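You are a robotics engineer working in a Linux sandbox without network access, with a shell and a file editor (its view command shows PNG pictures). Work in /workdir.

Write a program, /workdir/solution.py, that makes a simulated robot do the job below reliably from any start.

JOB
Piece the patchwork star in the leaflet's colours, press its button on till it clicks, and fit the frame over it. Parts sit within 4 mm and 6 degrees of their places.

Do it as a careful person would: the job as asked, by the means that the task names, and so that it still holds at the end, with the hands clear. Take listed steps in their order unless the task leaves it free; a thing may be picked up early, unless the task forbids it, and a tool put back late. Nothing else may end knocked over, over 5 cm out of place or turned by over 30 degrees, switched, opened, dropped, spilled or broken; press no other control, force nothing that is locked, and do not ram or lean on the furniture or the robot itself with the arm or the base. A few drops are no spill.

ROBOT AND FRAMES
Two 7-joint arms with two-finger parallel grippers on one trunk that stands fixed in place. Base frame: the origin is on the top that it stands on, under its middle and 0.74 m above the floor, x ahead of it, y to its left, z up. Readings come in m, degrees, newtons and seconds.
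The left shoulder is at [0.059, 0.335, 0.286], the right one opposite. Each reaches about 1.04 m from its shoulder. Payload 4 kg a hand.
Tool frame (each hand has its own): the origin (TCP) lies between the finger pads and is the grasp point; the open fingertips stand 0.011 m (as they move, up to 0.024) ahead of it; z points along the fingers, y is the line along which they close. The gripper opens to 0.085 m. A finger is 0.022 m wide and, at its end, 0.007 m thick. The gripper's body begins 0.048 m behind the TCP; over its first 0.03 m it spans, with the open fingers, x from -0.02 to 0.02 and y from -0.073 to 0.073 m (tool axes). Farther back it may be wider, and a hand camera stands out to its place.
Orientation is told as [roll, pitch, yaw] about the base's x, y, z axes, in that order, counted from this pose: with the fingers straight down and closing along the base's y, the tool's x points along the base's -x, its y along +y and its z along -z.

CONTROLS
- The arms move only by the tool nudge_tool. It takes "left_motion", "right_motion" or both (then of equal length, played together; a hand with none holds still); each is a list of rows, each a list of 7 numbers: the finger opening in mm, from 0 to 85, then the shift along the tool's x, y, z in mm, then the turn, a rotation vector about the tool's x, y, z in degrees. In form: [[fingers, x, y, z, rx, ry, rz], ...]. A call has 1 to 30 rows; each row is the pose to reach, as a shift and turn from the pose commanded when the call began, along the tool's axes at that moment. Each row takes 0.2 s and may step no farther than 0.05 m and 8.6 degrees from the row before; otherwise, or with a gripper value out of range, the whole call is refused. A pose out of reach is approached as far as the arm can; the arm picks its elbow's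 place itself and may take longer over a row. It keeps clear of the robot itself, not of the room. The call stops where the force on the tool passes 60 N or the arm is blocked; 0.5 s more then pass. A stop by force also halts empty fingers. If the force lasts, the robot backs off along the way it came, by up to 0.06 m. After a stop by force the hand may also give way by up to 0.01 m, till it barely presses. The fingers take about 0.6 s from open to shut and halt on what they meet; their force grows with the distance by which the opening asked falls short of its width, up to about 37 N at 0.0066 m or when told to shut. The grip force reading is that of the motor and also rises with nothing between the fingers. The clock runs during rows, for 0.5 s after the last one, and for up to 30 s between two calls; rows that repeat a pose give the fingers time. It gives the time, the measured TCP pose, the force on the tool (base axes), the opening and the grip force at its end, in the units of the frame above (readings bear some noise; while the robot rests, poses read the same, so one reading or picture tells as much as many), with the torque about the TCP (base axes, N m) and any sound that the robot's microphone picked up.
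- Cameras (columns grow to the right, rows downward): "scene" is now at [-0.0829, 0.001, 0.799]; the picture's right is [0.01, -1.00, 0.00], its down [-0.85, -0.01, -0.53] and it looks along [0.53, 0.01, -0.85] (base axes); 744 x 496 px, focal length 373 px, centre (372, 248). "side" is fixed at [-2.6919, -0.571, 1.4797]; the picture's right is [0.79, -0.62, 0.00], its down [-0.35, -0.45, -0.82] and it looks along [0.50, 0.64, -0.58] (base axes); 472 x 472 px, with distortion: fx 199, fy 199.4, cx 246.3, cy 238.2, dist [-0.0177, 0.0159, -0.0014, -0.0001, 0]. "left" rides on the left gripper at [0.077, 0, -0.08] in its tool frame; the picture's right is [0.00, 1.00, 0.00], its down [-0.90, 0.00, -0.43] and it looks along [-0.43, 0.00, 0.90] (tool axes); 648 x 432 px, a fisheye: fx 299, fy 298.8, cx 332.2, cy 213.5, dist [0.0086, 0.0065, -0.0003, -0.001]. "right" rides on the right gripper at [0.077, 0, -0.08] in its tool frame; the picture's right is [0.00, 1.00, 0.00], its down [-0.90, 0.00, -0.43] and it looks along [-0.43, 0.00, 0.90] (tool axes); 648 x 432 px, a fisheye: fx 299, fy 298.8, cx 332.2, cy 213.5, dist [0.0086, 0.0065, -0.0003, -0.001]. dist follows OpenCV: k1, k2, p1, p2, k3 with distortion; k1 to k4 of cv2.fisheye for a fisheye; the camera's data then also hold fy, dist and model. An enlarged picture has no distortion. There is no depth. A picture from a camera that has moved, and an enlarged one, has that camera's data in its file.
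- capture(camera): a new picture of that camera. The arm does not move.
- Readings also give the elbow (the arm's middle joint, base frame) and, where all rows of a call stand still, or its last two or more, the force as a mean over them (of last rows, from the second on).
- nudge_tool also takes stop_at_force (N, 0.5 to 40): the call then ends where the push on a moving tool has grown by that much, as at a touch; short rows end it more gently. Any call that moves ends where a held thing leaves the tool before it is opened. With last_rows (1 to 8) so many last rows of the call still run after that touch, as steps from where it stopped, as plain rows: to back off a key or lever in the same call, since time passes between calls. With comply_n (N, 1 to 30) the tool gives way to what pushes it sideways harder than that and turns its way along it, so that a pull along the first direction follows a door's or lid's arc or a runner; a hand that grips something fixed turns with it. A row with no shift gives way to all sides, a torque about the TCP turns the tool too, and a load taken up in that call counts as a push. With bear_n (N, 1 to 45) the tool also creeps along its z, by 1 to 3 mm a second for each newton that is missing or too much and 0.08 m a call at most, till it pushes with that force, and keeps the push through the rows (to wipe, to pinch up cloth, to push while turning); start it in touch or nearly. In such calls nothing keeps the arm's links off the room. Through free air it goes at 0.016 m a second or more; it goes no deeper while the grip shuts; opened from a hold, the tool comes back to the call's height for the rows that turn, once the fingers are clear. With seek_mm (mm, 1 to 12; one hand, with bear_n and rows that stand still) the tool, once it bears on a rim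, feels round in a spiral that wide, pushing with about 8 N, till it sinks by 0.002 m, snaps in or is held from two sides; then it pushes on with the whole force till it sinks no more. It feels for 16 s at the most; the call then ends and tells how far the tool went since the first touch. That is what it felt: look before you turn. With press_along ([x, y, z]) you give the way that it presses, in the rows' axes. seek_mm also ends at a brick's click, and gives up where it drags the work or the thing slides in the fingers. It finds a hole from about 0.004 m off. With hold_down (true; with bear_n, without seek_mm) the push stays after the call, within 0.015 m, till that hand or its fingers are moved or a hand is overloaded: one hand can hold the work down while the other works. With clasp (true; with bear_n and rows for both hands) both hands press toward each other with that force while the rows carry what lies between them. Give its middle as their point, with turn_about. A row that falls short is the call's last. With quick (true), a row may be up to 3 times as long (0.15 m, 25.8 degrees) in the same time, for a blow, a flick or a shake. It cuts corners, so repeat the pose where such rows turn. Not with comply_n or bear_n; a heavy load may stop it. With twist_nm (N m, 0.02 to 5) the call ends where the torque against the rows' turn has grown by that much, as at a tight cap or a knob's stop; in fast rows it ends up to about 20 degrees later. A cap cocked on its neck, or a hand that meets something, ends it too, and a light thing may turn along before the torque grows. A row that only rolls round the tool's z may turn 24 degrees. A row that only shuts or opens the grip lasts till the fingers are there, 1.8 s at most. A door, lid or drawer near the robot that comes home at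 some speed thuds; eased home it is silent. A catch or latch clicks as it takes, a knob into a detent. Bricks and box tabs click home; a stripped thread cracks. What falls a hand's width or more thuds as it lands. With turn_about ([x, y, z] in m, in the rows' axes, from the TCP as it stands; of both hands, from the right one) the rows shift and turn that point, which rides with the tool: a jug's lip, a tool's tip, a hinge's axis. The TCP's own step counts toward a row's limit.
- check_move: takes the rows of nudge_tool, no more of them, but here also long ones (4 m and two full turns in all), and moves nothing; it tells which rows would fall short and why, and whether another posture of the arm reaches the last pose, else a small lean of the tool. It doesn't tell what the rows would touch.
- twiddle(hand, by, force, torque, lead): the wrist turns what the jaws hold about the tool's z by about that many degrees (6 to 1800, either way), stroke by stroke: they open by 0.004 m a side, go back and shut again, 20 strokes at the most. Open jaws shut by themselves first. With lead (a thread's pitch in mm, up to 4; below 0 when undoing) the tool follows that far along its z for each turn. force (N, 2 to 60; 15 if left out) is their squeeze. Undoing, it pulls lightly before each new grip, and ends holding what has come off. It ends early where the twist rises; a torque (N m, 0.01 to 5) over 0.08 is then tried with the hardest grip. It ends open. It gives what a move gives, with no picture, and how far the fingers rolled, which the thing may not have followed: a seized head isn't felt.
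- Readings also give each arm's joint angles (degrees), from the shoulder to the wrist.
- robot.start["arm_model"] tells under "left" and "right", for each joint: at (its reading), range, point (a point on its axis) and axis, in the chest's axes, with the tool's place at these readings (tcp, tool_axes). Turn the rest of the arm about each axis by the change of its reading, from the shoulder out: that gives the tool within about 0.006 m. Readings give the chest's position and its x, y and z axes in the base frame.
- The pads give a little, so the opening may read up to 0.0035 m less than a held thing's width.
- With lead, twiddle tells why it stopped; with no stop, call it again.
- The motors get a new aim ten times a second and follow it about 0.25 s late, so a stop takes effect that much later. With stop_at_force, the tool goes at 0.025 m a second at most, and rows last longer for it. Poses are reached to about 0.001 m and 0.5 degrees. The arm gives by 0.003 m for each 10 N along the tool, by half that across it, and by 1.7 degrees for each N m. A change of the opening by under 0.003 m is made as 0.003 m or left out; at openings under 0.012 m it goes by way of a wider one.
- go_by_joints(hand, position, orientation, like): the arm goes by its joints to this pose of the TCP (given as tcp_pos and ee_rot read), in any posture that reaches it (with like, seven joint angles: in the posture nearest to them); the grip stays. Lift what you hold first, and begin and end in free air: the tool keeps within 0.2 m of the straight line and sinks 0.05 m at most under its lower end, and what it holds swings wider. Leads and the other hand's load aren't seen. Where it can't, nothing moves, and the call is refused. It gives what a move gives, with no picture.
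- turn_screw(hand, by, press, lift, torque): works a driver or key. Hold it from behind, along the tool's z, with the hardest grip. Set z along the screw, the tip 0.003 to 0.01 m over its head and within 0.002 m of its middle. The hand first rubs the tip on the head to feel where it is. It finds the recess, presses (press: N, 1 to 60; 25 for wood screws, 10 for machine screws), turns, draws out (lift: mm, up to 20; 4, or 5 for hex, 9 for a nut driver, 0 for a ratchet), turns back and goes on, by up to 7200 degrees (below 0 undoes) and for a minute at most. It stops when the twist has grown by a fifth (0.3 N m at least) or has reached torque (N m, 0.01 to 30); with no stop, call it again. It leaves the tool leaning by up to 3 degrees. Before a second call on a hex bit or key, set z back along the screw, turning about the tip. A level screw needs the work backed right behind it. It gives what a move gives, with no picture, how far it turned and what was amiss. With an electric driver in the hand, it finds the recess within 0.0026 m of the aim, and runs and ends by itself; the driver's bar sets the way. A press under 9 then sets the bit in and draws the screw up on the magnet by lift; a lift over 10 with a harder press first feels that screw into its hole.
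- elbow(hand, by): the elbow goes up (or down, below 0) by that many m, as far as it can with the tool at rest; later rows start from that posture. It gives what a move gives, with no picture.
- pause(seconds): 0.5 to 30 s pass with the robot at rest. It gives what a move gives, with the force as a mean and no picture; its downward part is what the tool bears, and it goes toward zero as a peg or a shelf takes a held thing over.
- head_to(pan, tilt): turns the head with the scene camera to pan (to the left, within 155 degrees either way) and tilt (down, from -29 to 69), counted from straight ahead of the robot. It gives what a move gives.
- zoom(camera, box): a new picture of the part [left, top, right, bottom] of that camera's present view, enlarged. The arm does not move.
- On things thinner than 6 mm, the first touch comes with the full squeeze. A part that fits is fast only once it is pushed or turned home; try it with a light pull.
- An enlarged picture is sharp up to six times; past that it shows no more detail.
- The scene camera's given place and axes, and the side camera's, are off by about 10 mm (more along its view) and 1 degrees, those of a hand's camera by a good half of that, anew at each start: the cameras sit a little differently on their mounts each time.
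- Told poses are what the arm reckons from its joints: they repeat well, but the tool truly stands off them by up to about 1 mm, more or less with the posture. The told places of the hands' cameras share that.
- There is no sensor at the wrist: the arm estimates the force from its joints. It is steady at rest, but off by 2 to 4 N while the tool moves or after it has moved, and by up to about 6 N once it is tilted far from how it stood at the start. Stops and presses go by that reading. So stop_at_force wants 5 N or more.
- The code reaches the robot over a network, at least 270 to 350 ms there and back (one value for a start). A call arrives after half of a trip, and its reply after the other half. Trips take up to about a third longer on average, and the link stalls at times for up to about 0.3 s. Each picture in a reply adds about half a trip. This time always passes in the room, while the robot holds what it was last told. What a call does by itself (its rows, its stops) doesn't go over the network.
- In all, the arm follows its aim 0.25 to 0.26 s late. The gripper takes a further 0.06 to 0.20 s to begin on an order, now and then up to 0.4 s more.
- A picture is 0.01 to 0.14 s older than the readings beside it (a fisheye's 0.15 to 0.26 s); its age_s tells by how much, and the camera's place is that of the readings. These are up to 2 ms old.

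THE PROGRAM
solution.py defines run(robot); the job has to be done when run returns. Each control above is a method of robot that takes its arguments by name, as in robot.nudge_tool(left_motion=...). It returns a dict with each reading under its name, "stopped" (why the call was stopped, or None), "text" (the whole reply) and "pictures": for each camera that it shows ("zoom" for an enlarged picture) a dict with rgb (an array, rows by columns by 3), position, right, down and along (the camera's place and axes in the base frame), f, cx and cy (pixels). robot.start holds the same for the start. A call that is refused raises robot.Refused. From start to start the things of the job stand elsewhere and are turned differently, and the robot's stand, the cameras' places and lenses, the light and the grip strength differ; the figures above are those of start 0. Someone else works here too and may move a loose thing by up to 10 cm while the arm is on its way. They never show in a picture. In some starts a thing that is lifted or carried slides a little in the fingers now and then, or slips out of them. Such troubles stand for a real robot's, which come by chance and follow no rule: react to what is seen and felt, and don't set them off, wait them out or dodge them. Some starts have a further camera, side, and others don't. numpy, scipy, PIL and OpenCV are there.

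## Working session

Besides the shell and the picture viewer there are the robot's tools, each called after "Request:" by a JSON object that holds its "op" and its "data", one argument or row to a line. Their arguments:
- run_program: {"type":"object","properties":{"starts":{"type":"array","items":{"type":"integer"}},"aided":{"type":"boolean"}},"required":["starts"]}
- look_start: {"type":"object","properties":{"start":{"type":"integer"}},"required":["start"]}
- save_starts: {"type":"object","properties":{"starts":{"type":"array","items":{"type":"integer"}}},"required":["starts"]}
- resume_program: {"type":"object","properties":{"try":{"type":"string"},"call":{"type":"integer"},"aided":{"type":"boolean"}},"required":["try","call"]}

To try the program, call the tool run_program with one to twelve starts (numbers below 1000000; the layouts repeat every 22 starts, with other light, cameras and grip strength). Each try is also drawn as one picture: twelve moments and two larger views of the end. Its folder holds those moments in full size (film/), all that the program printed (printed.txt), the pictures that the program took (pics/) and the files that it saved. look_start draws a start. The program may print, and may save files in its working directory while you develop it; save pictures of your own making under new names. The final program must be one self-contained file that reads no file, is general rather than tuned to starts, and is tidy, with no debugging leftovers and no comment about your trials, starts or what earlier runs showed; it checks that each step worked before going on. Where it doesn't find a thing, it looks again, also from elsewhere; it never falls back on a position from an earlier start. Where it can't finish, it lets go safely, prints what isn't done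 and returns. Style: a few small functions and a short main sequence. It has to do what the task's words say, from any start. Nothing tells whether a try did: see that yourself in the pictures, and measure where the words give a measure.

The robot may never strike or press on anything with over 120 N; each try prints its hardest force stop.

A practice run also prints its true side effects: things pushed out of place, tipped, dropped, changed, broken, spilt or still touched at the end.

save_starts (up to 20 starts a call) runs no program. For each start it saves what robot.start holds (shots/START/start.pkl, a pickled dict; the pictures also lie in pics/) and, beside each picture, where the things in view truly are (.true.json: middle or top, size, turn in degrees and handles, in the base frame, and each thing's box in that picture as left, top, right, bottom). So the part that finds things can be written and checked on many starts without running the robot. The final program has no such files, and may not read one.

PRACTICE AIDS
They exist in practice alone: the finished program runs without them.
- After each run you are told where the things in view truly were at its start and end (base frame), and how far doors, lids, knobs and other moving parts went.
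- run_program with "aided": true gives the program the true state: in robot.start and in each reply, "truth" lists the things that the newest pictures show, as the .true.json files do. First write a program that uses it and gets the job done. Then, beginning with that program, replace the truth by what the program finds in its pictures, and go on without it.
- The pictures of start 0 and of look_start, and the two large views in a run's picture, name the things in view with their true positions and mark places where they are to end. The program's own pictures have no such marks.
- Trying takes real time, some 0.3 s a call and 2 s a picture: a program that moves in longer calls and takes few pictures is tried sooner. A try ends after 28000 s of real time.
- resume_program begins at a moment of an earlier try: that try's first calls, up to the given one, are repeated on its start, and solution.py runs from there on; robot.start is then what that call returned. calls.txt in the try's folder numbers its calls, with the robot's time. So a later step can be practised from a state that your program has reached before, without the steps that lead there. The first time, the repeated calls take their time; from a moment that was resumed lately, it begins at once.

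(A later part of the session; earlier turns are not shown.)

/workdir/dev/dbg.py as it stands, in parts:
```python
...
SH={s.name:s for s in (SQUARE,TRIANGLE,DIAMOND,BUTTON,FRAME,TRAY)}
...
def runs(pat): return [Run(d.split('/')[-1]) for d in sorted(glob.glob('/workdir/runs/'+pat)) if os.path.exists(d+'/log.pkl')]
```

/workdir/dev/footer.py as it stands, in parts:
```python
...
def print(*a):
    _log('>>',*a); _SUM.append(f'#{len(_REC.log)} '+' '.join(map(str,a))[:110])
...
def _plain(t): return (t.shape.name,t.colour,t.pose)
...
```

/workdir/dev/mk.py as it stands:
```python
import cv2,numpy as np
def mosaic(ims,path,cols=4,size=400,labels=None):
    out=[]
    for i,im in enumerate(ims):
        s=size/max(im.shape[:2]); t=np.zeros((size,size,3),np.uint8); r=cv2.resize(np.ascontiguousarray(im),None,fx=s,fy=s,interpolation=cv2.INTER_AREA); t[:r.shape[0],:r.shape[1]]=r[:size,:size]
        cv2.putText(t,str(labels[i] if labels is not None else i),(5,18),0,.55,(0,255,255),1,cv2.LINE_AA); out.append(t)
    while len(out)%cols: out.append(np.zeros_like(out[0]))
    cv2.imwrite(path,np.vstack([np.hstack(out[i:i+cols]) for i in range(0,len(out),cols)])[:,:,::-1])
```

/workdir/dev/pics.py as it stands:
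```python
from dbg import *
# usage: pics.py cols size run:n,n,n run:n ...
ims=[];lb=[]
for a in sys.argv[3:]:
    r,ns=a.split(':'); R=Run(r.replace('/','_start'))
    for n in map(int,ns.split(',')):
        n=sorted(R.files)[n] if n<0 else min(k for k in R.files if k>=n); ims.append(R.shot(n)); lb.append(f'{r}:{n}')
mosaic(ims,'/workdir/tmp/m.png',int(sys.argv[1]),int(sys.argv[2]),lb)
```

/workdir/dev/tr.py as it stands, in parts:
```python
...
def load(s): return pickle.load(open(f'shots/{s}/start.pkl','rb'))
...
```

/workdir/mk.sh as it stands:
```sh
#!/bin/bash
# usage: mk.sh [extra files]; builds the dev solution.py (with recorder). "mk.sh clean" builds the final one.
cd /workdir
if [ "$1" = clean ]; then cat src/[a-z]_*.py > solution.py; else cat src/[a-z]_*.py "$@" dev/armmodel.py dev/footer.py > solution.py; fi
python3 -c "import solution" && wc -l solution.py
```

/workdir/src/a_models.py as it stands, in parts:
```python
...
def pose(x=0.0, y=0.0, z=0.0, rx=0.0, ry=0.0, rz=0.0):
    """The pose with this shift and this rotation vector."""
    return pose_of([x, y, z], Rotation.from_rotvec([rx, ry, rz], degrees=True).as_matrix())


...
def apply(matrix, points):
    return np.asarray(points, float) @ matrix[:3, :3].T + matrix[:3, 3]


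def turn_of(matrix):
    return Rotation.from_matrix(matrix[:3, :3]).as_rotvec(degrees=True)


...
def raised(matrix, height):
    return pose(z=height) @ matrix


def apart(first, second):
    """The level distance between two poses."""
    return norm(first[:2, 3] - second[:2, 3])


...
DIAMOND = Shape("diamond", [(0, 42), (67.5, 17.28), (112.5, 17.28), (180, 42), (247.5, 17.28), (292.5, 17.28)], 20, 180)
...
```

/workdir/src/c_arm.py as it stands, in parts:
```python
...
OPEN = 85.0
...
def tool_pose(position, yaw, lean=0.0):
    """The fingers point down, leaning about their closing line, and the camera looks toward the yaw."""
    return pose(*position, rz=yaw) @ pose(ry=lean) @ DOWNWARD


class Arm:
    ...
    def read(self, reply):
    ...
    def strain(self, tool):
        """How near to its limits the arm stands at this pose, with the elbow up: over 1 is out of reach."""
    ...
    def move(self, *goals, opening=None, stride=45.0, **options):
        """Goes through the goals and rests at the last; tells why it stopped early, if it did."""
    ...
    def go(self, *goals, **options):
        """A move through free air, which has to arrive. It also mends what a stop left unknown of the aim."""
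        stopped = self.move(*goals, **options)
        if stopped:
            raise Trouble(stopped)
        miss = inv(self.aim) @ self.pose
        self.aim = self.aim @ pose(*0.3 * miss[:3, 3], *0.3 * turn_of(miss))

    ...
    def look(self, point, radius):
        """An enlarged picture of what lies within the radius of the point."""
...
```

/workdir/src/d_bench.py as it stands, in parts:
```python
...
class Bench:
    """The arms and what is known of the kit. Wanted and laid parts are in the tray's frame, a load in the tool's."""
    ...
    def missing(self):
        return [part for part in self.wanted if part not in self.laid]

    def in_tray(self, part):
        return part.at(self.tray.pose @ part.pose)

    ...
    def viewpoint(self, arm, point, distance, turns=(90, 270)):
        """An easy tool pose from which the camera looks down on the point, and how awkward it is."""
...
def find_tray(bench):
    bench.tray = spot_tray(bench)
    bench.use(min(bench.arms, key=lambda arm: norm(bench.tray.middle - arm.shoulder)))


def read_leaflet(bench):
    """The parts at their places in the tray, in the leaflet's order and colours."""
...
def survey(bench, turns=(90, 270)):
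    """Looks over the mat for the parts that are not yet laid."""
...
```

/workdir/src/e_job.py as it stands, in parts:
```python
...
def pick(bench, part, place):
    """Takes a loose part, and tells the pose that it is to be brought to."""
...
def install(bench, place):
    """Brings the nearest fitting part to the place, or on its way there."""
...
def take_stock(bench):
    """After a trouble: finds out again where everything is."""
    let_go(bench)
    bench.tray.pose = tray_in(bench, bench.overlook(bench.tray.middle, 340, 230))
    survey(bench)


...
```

View /workdir/tmp/m.png

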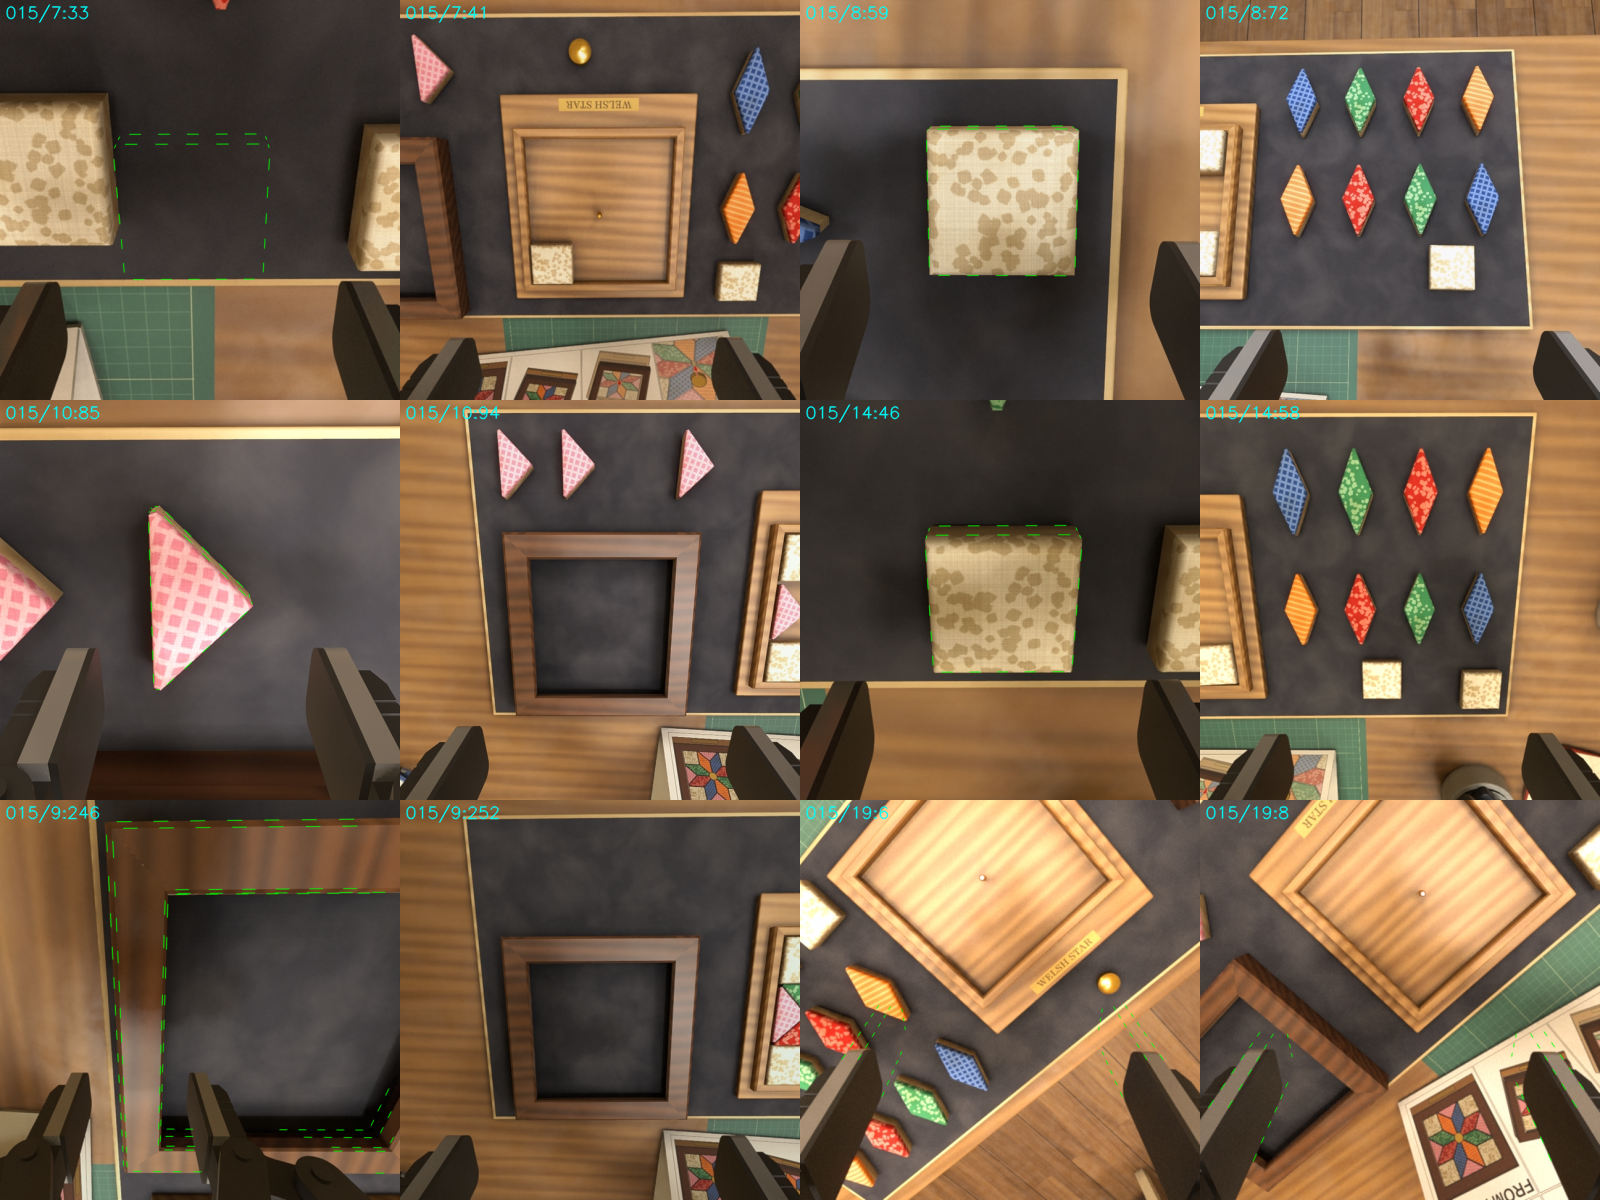

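```bash
cd /workdir && for s in 0:62:67 7:74:75 7:259:260 8:103:104 8:195:196 19:5:8; do IFS=: read a b c <<< $s; echo "== $a"; ./show 015/$a $b $c | cut -c1-170; done; echo; grep -h "fit m[ei]" runs/015_start4/log.txt | grep -v "fit measure " | grep triangle | cut -c1-140;  ./py pics.py 4 400 015/0:64,67 015/7:79,270,280 015/8:108,116,200 015/4:83,96,109,122
```

```text
== 0
#62 t119.5 l n2 g41 [127.8 -120.7 41.9] [-0.1 0.2 135.1] F [-0.1 -1.5 3.4] gap 49.2 OFF [0.1 -0.1 -0.1][-0.1 -0.2 0.0]
#63 t124.5 l n20 g41 [563.7 89.0 91.6] [0.0 0.1 -134.9] F [1.2 -2.9 1.3] gap 49.2 OFF [0.3 0.3 -0.4][0.1 -0.1 0.1]
#64 fit measure_load cream square s=0.76 [563.3 89.3 58.1] yaw 135.1 tilt 0.5 d [0.5 0.2 -0.4 0.6 0.1 0.0]
#65 fit measure_tray wooden tray s=0.69 [477.9 89.0 20.9] yaw 45.0 tilt 0.0 d [0.1 0.5 0.0 0.0 0.0 -0.0]
#66 t126.7 l n2 g41 [562.6 88.8 84.0] [-0.4 0.5 -135.0] F [0.4 -2.7 2.7] gap 49.2 OFF [-0.3 -0.1 -0.3][-0.0 0.3 0.1]
#67 t129.5 l n10 g41 [562.9 88.8 57.3] [-0.4 0.5 -135.0] F [-0.7 -1.2 2.8] gap 49.2 OFF [-0.0 -0.1 0.0][-0.0 0.3 0.1]
== 7
#74 t146.1 l n2 g41 [127.4 -120.4 42.3] [0.1 0.0 134.7] F [0.0 -0.7 4.4] gap 49.3 OFF [-0.1 -0.1 -0.1][-0.0 0.0 -0.1]
#75 t147.6 l n20 g41 [166.0 -102.5 92.9] [0.0 0.2 143.0] F [-0.2 -0.7 1.8] gap 41.1 stopped in row 4 (left hand): the held thing left the tool; the commanded pose is now 
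>> Trouble: stopped in row 4 (left hand): the held thing left the tool; the commanded pose is now the measured one
== 7
#259 t458.1 l n2 g16 [614.7 -20.9 36.0] [0.0 0.1 -170.1] F [1.7 -0.7 3.5] gap 23.5 OFF [0.0 -0.1 0.3][0.0 -0.1 -0.1]
#260 t460.2 l n9 g16 [511.5 61.6 85.8] [-0.1 0.2 -177.5] F [1.3 -2.5 1.9] gap 15.6 stopped in row 7 (left hand): the held thing left the tool; the commanded pose is now t
>> Trouble: stopped in row 7 (left hand): the held thing left the tool; the commanded pose is now the measured one
== 8
#103 t212.4 l n2 g26 [682.5 297.1 44.7] [-0.1 -0.1 -180.0] F [-1.1 1.1 1.2] gap 34.5 OFF [0.0 0.1 0.2][0.1 0.1 -0.0]
#104 t214.6 l n15 g26 [602.8 209.8 94.6] [0.0 -0.1 -148.0] F [2.5 0.4 0.2] gap 25.2 stopped in row 7 (left hand): the held thing left the tool; the commanded pose is now 
>> Trouble: stopped in row 7 (left hand): the held thing left the tool; the commanded pose is now the measured one
== 8
#195 t418.0 r n2 g26 [658.0 -120.2 44.1] [0.0 -0.1 -157.6] F [-0.2 -1.9 0.4] gap 34.5 OFF [0.0 -0.4 0.1][-0.0 0.1 -0.0]
#196 t421.0 r n12 g26 [480.7 65.8 94.0] [0.1 0.3 179.8] F [-0.1 0.0 -0.3] gap 24.9 stopped in row 12 (right hand): the held thing left the tool; the commanded pose is now
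>> Trouble: stopped in row 12 (right hand): the held thing left the tool; the commanded pose is now the measured one
== 19
#5 t11.0 r n2 g85 [586.8 -85.6 249.0] [0.1 10.0 -44.7] F [0.7 2.0 1.5] gap 85.2 OFF [0.0 0.2 1.2][0.1 -0.1 0.3]
#6 fit find_mount  fingers s=0.25 [585.1 -83.8 234.8] yaw 135.2 tilt 170.2 d [1.1 0.7 13.6 -0.1 -0.2 0.0]
#7 t17.7 r n26 g85 [499.5 1.9 248.0] [-0.1 10.1 134.9] F [1.2 1.7 0.2] gap 85.2 OFF [0.3 0.1 0.2][-0.0 -0.1 -0.1]
#8 fit find_mount  fingers s=0.49 [500.1 -0.0 251.5] yaw -44.9 tilt 169.9 d [1.4 0.5 -3.3 -0.1 -0.0 -0.3]
Traceback (most recent call last):
  File "solution.py", line 961, in run
    try: _run(_REC)
         ~~~~^^^^^^
  File "solution.py", line 901, in run
    find_tray(bench)
    ~~~~~~~~~^^^^^^^
  File "solution.py", line 646, in find_tray
    bench.use(min(bench.arms, key=lambda arm: norm(bench.tray.middle - arm.shoulder)))
    ~~~~~~~~~^^^^^^^^^^^^^^^^^^^^^^^^^^^^^^^^^^^^^^^^^^^^^^^^^^^^^^^^^^^^^^^^^^^^^^^^^
  File "solution.py", line 582, in use
    calibrate(self)
    ~~~~~~~~~^^^^^^
  File "solution.py", line 953, in calibrate
    _cal(b); a=b.arm; _log('mount',a.side,_l(a.mount[:3,3]-TOLD_MOUNT[:3,3]),np.round(turn_of(inv(TOLD_MOUNT)@a.mount),2),'tray',_l(b.tray.middle))
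    ~~~~^^^
  File "solution.py", line 630, in calibrate
    raise Trouble(f"the {arm.side} camera does not show its fingers")
<run_path>.Trouble: the right camera does not show its fingers



#77 fit measure_load pink triangle s=0.66 [525.5 138.7 57.8] yaw 45.2 tilt 0.2 d [0.7 1.0 -1.3 0.2 0.2 0.2]
#83 fit misfit pink triangle s=0.71 [525.7 137.4 20.6] yaw 44.0 tilt 1.4 d [-0.4 0.2 -0.5 0.8 1.2 -1.0]
#90 fit measure_load pink triangle s=0.66 [430.1 136.7 57.5] yaw 134.7 tilt 0.6 d [-0.0 0.0 -2.5 0.5 0.0 -0.2]
#96 fit misfit pink triangle s=0.59 [429.7 133.0 15.4] yaw 134.6 tilt 2.8 d [-2.7 2.8 -6.0 -1.2 -2.6 -0.4]
#103 fit measure_load pink triangle s=0.61 [428.0 44.2 57.6] yaw -135.8 tilt 1.4 d [0.1 -2.8 -2.5 -1.4 -0.2 -0.6]
#109 fit misfit pink triangle s=0.74 [432.8 40.5 21.3] yaw -132.4 tilt 0.2 d [-1.5 2.8 0.3 -0.2 0.0 2.6]
#116 fit measure_load pink triangle s=0.57 [526.6 41.5 59.2] yaw -44.8 tilt 3.8 d [0.0 1.1 0.0 3.7 -0.3 0.1]
#122 fit misfit pink triangle s=0.38 [524.7 38.9 21.4] yaw -49.8 tilt 0.9 d [0.6 -2.8 0.8 0.5 0.8 -4.8]
```

View /workdir/tmp/m.png

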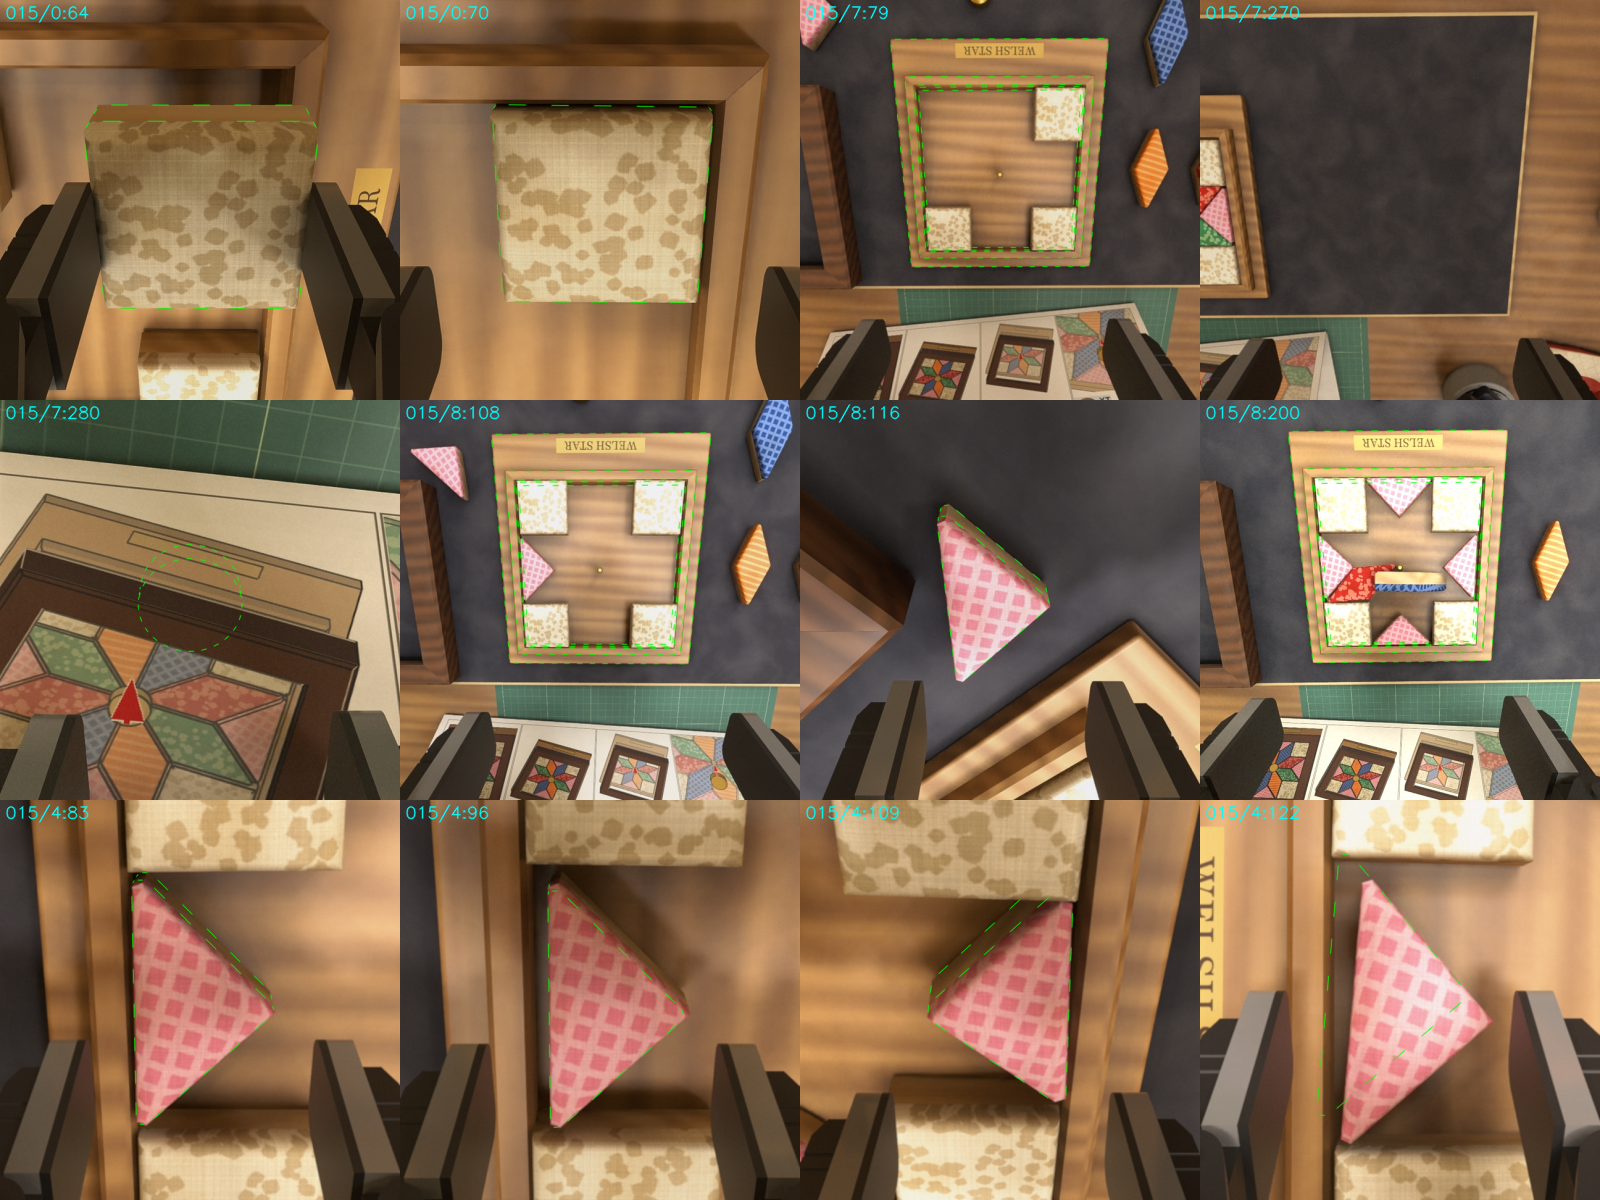

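```bash
cd /workdir && ./show 015/0 22 31 | cut -c1-170; echo; ./show 015/4 114 122 | cut -c1-150; echo; grep -h -B1 "left the tool" runs/009_start0/printed.txt | cut -c1-200|head -4; ./py pics.py 4 400 015/0:25,31,78 015/7:264 015/4:116,103 015/11:252 015/14:267
```

```text
#22 t57.7 l n6 g65 [297.3 48.2 42.7] [-0.2 0.0 134.8] F [0.1 -0.5 0.7] gap 65.3 OFF [-0.4 -1.0 0.4][0.1 -0.1 -0.3]
#23 t59.6 l n2 g41 [297.4 48.1 42.9] [-0.2 0.0 134.9] F [1.5 -2.2 1.0] gap 49.2 OFF [-0.2 -0.8 0.5][0.1 -0.1 -0.1]
#24 t62.6 l n11 g41 [478.2 174.8 91.8] [0.1 0.0 135.0] F [-0.5 -0.8 0.7] gap 49.2 OFF [-0.0 0.9 -0.5][-0.1 0.1 0.0]
#25 fit measure_load cream square s=0.45 [480.7 171.4 54.0] yaw 44.8 tilt 7.9 d [-0.5 -4.2 -4.7 -7.9 -0.2 -0.2]
#26 fit measure_tray wooden tray s=0.73 [477.9 88.9 20.9] yaw 45.0 tilt 0.0 d [0.0 0.4 -0.3 0.0 0.0 0.1]
#27 t65.0 l n3 g41 [478.9 174.8 88.4] [0.3 -7.9 135.3] F [-1.1 -2.0 2.4] gap 49.2 OFF [0.3 0.4 -0.4][-0.2 0.0 0.1]
#28 t68.0 l n11 g41 [478.6 174.4 60.4] [0.1 -7.6 135.4] F [-1.7 -1.5 5.5] gap 49.2 OFF [0.0 -0.0 1.1][-0.2 -0.3 0.2]
#29 t69.4 l n2 g57 [478.6 174.5 59.0] [0.5 -8.0 135.4] F [-0.4 -1.9 2.2] gap 57.1 OFF [0.0 0.1 -0.3][-0.2 0.2 0.3]
#30 t70.6 l n2 g57 [478.9 175.0 94.5] [0.5 -7.9 135.4] F [-0.7 -2.3 -1.5] gap 57.1 OFF [0.3 0.6 -0.1][-0.3 0.2 0.3]
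#31 fit misfit cream square s=0.46 [480.3 173.4 22.0] yaw 45.1 tilt 0.3 d [1.2 -2.3 1.1 0.3 -0.0 0.0]

#114 t215.2 l n2 g26 [853.9 256.3 43.2] [-0.1 24.1 135.3] F [0.4 -0.7 0.1] gap 34.4 OFF [0.3 0.0 0.8][-0.0 -0.1 0.2]
#115 t219.2 l n16 g26 [532.4 47.5 92.3] [-0.2 24.0 45.0] F [0.7 -0.5 -1.9] gap 34.4 OFF [0.2 -0.5 0.1][-0.1 -0.1 0.1]
#116 fit measure_load pink triangle s=0.57 [526.6 41.5 59.2] yaw -44.8 tilt 3.8 d [0.0 1.1 0.0 3.7 -0.3 0.1]
#117 fit measure_tray wooden tray s=0.76 [478.3 89.2 20.7] yaw 45.0 tilt 0.0 d [0.4 -0.5 -0.3 0.0 0.0 0.1]
#118 t221.7 l n2 g26 [534.8 49.0 83.4] [0.3 27.8 45.1] F [-0.1 -0.3 -1.7] gap 34.4 OFF [0.3 -0.1 0.3][-0.1 -0.1 0.1]
#119 t224.3 l n9 g26 [535.2 49.3 60.5] [0.1 27.8 45.1] F [0.8 0.5 0.3] gap 34.4 OFF [0.7 0.2 0.9][-0.2 -0.2 0.2]
#120 t225.8 l n2 g42 [535.0 49.1 59.7] [0.1 27.8 45.1] F [0.0 0.6 -0.3] gap 42.8 OFF [0.5 -0.0 0.1][-0.2 -0.2 0.2]
#121 t227.1 l n2 g42 [534.3 48.8 90.9] [0.1 27.8 45.1] F [-0.4 -1.0 -2.3] gap 42.8 OFF [-0.2 -0.3 0.4][-0.2 -0.2 0.2]
#122 fit misfit pink triangle s=0.38 [524.7 38.9 21.4] yaw -49.8 tilt 0.9 d [0.6 -2.8 0.8 0.5 0.8 -4.8]
>> Trouble: the pink triangle is not in its place

held-nominal [-0.5, -0.3, 0.1, -0.0, 0.1, 0.2]
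  #73 t109.5 nudge l n17 g41 [563.0, 89.2, 93.0] [-0.3, -0.3, -135.3] F [0.8, -2.7, 1.0] gap 41.5 q [26, 45, 2, 79, -2, 56, -68] stopped in row 17 (left hand): the held thing left the tool; the comman
```

View /workdir/tmp/m.png

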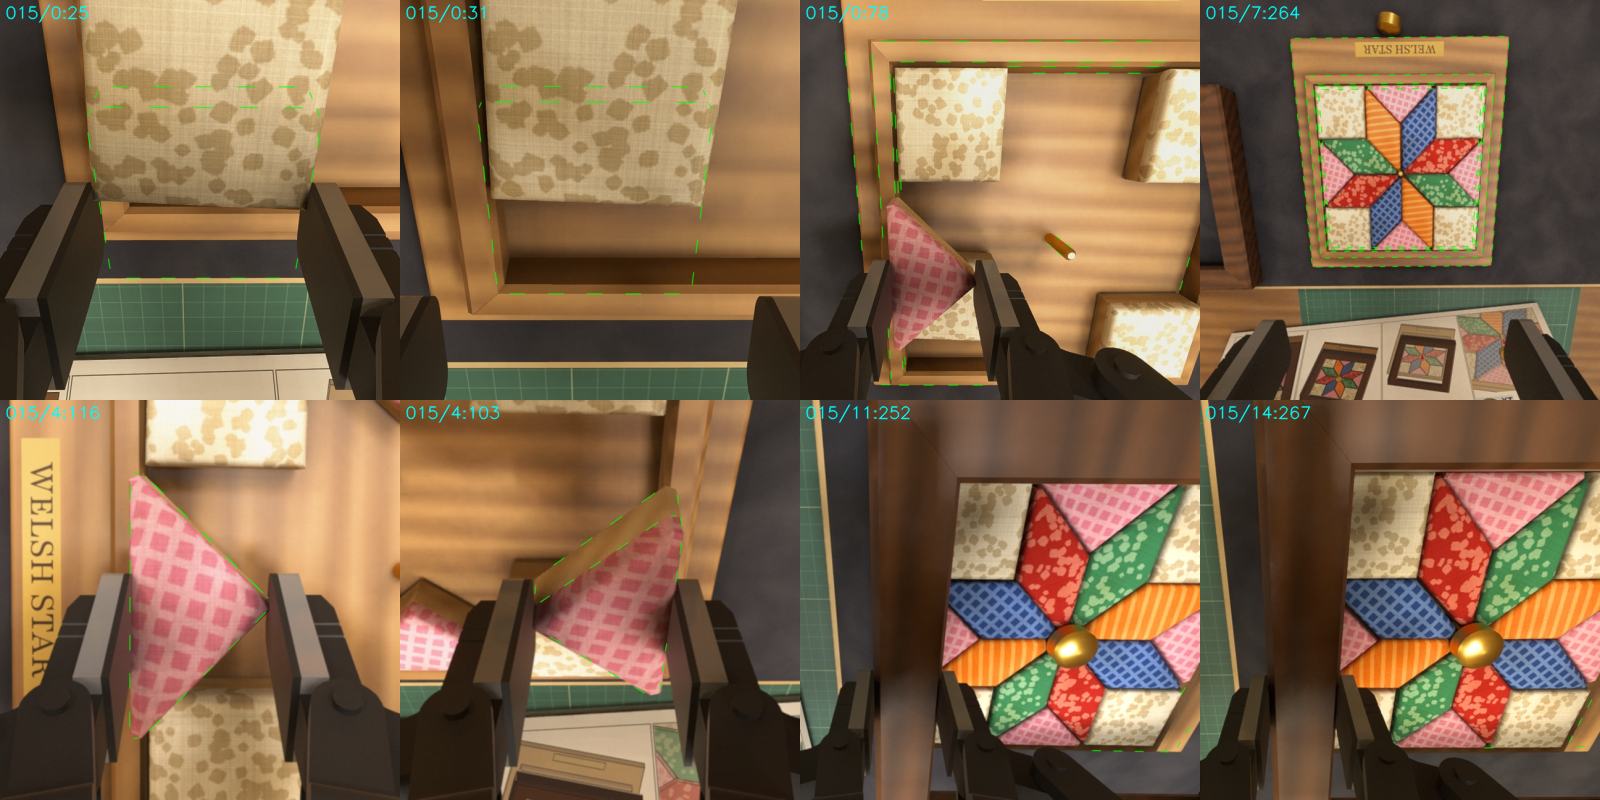

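```bash
cd /workdir
cat > dev/q.py <<'EOF'
from dbg import *
for r in runs('011*')+runs('015*'):
    out=[]
    for f in r.fits:
        if f['who']=='measure_load':
            F=f['others'][0][2]; h=SH[f['thing'][0]].height
            a=inv(F)@f['thing'][2]@pose(z=h*.75); b=inv(F)@f['T']@pose(z=h*.75)
            d=b[:3,3]-a[:3,3]; t=turn_of(b@inv(a))
            if norm(d)>1.8 or norm(t)>2.5: out.append(f"{f['thing'][0][0]}{f['n']}({d[0]:.1f},{d[2]:.1f},p{t[1]:.0f},s{f['s']*100:.0f})")
    print(r.name,sum(f['who']=='measure_load' for f in r.fits),' '.join(out))
EOF
./py q.py; ./show 015/14 307 311 | cut -c1-170;  ./show 015/12 129 132 | cut -c1-170; ./show 015/12 217 220 | cut -c1-170; ./show 015/10 222 225 | cut -c1-170
```

```text
011_start1 18 t90(-1.1,1.2,p0,s62) t116(-1.3,0.7,p-3,s68)
011_start2 17 s65(-0.6,0.9,p-3,s80)
011_start3 17 t103(-2.5,3.4,p-2,s64) t116(1.3,1.1,p-3,s62)
015_start0 5 s25(2.1,4.9,p8,s45)
015_start10 19 t77(-0.3,1.6,p-0,s69)
015_start11 21 t77(0.8,1.7,p-0,s67) t103(-0.8,3.2,p-2,s59) t116(-3.4,1.4,p-3,s69)
015_start12 20 t90(-0.7,3.3,p-1,s69) t116(-1.5,1.1,p1,s58) f298(0.8,2.1,p-1,s62)
015_start13 18 
015_start14 20 t104(-1.9,1.4,p-0,s70) t130(-0.2,1.2,p-4,s68)
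015_start19 0 
015_start4 8 t90(-0.2,2.5,p-1,s66) t103(-1.7,3.1,p-1,s61) t116(-0.1,-0.1,p-4,s57)
015_start6 18 t90(-0.3,1.8,p-0,s71) t116(1.4,1.2,p-6,s65)
015_start7 16 d157(-0.5,1.8,p-0,s83)
015_start8 9 t137(0.7,2.3,p-1,s77)
015_start9 17 t116(1.5,1.5,p-5,s65)
#307 t555.1 l n11 g20 [409.0 156.5 110.6] [-0.2 -0.1 -135.3] F [1.6 0.6 -3.1] gap 27.6 OFF [-0.3 0.0 -0.2][0.1 0.2 -0.3]
#308 fit measure_load brown frame s=0.73 [476.8 87.9 66.7] yaw 44.8 tilt 0.2 d [-0.0 -0.4 1.7 -0.3 0.1 0.1]
#309 fit measure_tray wooden tray s=0.80 [480.5 90.9 20.9] yaw 45.0 tilt 0.0 d [4.0 -0.5 -0.2 0.0 0.0 0.1]
#310 t557.6 l n2 g20 [411.6 159.3 101.7] [-0.2 -0.1 -135.3] F [-0.6 0.6 -3.7] gap 27.6 OFF [-0.8 0.6 0.1][-0.1 0.0 -0.2]
#311 t561.1 l n14 g20 [412.3 158.3 71.9] [0.0 -0.2 -135.0] F [-1.0 -2.1 1.6] gap 27.6 FORCE row 13 OFF [0.0 0.0 0.0][-0.0 0.0 -0.0]
>> Trouble: the brown frame does not go in
#129 fit measure_load red diamond s=0.85 [496.3 131.8 59.7] yaw -113.1 tilt 0.0 d [-0.7 -0.3 0.3 -0.4 -0.1 -0.2]
#130 fit measure_tray wooden tray s=0.72 [477.4 88.7 21.3] yaw 45.0 tilt 0.0 d [-0.1 -0.0 0.6 0.0 0.0 -0.0]
#131 t239.8 l n2 g26 [494.9 130.7 86.5] [0.2 0.2 -135.0] F [-0.9 0.6 1.4] gap 34.4 OFF [0.5 -0.1 0.2][-0.1 0.1 -0.0]
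#132 t242.2 l n8 g26 [495.1 130.3 72.5] [0.2 0.2 -135.0] F [-1.6 -0.5 0.7] gap 34.4 FORCE row 8 OFF [0.0 0.0 0.0][0.0 0.0 -0.0]
>> Trouble: the red diamond does not go in
#217 fit measure_load blue diamond s=0.84 [494.7 46.4 59.9] yaw 113.0 tilt 0.5 d [0.4 0.3 1.0 -0.1 -0.5 0.2]
#218 fit measure_tray wooden tray s=0.73 [477.2 88.9 21.6] yaw 45.0 tilt 0.0 d [-0.1 0.0 -0.1 0.0 0.0 -0.0]
#219 t396.0 l n2 g26 [494.8 47.5 86.6] [-0.2 0.5 89.8] F [-1.4 1.2 1.9] gap 34.4 OFF [-0.2 0.4 0.4][-0.0 -0.1 0.1]
#220 t398.4 l n8 g26 [494.9 47.0 72.4] [-0.5 0.3 89.8] F [-0.1 0.0 1.6] gap 34.4 FORCE row 8 OFF [0.0 0.0 0.0][0.0 -0.0 0.0]
>> Trouble: the blue diamond does not go in
#222 fit measure_load orange diamond s=0.85 [520.6 72.7 58.7] yaw 157.3 tilt 0.4 d [0.2 -0.2 -0.2 -0.4 0.0 -0.4]
#223 fit measure_tray wooden tray s=0.65 [477.2 89.8 20.6] yaw 45.2 tilt 0.0 d [0.2 0.2 -0.1 0.0 0.0 -0.0]
#224 t404.6 l n2 g26 [519.8 71.8 86.1] [0.3 0.4 135.6] F [-0.5 0.0 1.4] gap 34.4 OFF [-0.0 -0.6 0.3][-0.1 -0.2 0.0]
#225 t407.2 l n9 g26 [520.6 72.5 72.5] [0.3 0.3 135.6] F [-0.7 -0.5 0.0] gap 34.4 FORCE row 9 OFF [0.0 0.0 0.0][-0.0 -0.0 -0.0]
>> Trouble: the orange diamond does not go in
```

```bash
cd /workdir && cat > dev/x5.py <<'EOF'


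def run(robot):
    bench = Bench(robot)
    rnd = np.random.default_rng(int(abs(robot.start['left_tcp_pos'][0]) * 1e4 + robot.start['pictures']['left']['f'] * 100))
    find_tray(bench)
    bench.wanted = read_leaflet(bench)
    survey(bench)
    keep = [p for p in bench.wanted[:16] if rnd.random() < (0.5 if p.shape is not DIAMOND else 0.15)]
    for place in keep:
        try:
            install(bench, place)
        except Trouble as t:
            print(t); take_stock(bench)
    drops = []
    spots = [(x, y) for x in (-95, -30, 30, 95) for y in (-100, -35, 30, 85)]
    rnd.shuffle(spots)
    rest = bench.missing()[:-1]
    for k, i in enumerate(rnd.permutation(len(rest))):
        place = rest[i]
        try:
            part = min((p for p in bench.loose if p.colour == place.colour), key=lambda p: apart(p.pose, bench.tray.pose))
            pick(bench, part, place)
            arm = bench.arm
            xy = np.add(spots[k], rnd.uniform(-12, 12, 2))
            point = apply(bench.tray.pose, [*xy, 0])
            lean = rnd.choice([0, 0, 45, 65])
            for _ in range(200):
                tool = tool_pose(point + [0, 0, 100 + 20 * (lean > 0)], rnd.uniform(0, 360), lean) @ pose(rx=rnd.uniform(-30, 30) * (lean > 0))
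                if arm.strain(tool) < 0.9: break
            arm.go(raised(arm.aim, 90), tool, stride=30)
            arm.move(opening=OPEN); bench.load = None
            arm.move(raised(arm.aim, 60))
            arm.go(bench.viewpoint(arm, bench.tray.middle, 400)[0]); arm.look(bench.tray.middle, 250)
            ns = [len(_REC.log)]
            truth = _REC.log[-1][2].get('truth')
            for other in truth or []:
                if other['name'].startswith(place.colour) and 'middle' in other:
                    m = 1000 * np.array(other['middle'])
                    if norm(m[:2] - point[:2]) < 75 and all(norm(m - d['point']) > 12 for d in drops) and all(norm(m - bench.in_tray(l).middle) > 6 for l in bench.laid):
                        point = m; break
            base = bench.viewpoint(arm, point, 220, range(0, 360, 45))[0]
            for shift in ((30, 90), (30, -90), (-60, 0)):
                arm.move(pose(*base[:2, :2] @ shift) @ base); arm.look(point + [*rnd.uniform(-10, 10, 2), 0], 85); ns.append(len(_REC.log))
            drops.append(dict(colour=place.colour, point=point, ns=ns, tray=bench.tray.pose, laid=[_plain(bench.in_tray(l)) for l in bench.laid], loose=[_plain(l) for l in bench.loose], mount=arm.mount))
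        except Trouble as t:
            print(t); bench.load = None; bench.arm.move(opening=OPEN); bench.arm.move(raised(bench.arm.aim, 80))
        _pickle.dump(drops, open('drops.pkl', 'wb'))
EOF
./mk.sh dev/x5.py; python3 -c "
import json,glob
f=glob.glob('/workdir/shots/1/*/*scene.true.json')+glob.glob('/workdir/shots/1/*scene.true.json'); print(str(json.load(open(f[0])))[:400])"
```

```text
1012 solution.py
{'time_s': 0.0, 'things': [{'name': 'cream square patch', 'centre': [0.127, -0.12, 0.019], 'size': [0.049, 0.049, 0.02], 'yaw': 45.0, 'tilt': 0, 'foot_top_z': [0.009, 0.029], 'box': [409, 310, 435, 337]}, {'name': 'cream square patch', 'centre': [0.184, -0.064, 0.019], 'size': [0.049, 0.049, 0.02], 'yaw': 45.0, 'tilt': 0, 'foot_top_z': [0.009, 0.029], 'box': [389, 291, 413, 316]}, {'name': 'cream 
```

```bash
cd /workdir && python3 - <<'EOF'
p='dev/x5.py'; s=open(p).read()
s=s.replace("'middle' in other","'centre' in other").replace("other['middle']","other['centre']")
s=s.replace("for other in truth or []:","truth = truth.get('things', truth) if isinstance(truth, dict) else truth\n            for other in truth or []:")
open(p,'w').write(s)
EOF
./mk.sh dev/x5.py
```

```text
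1013 solution.py
```

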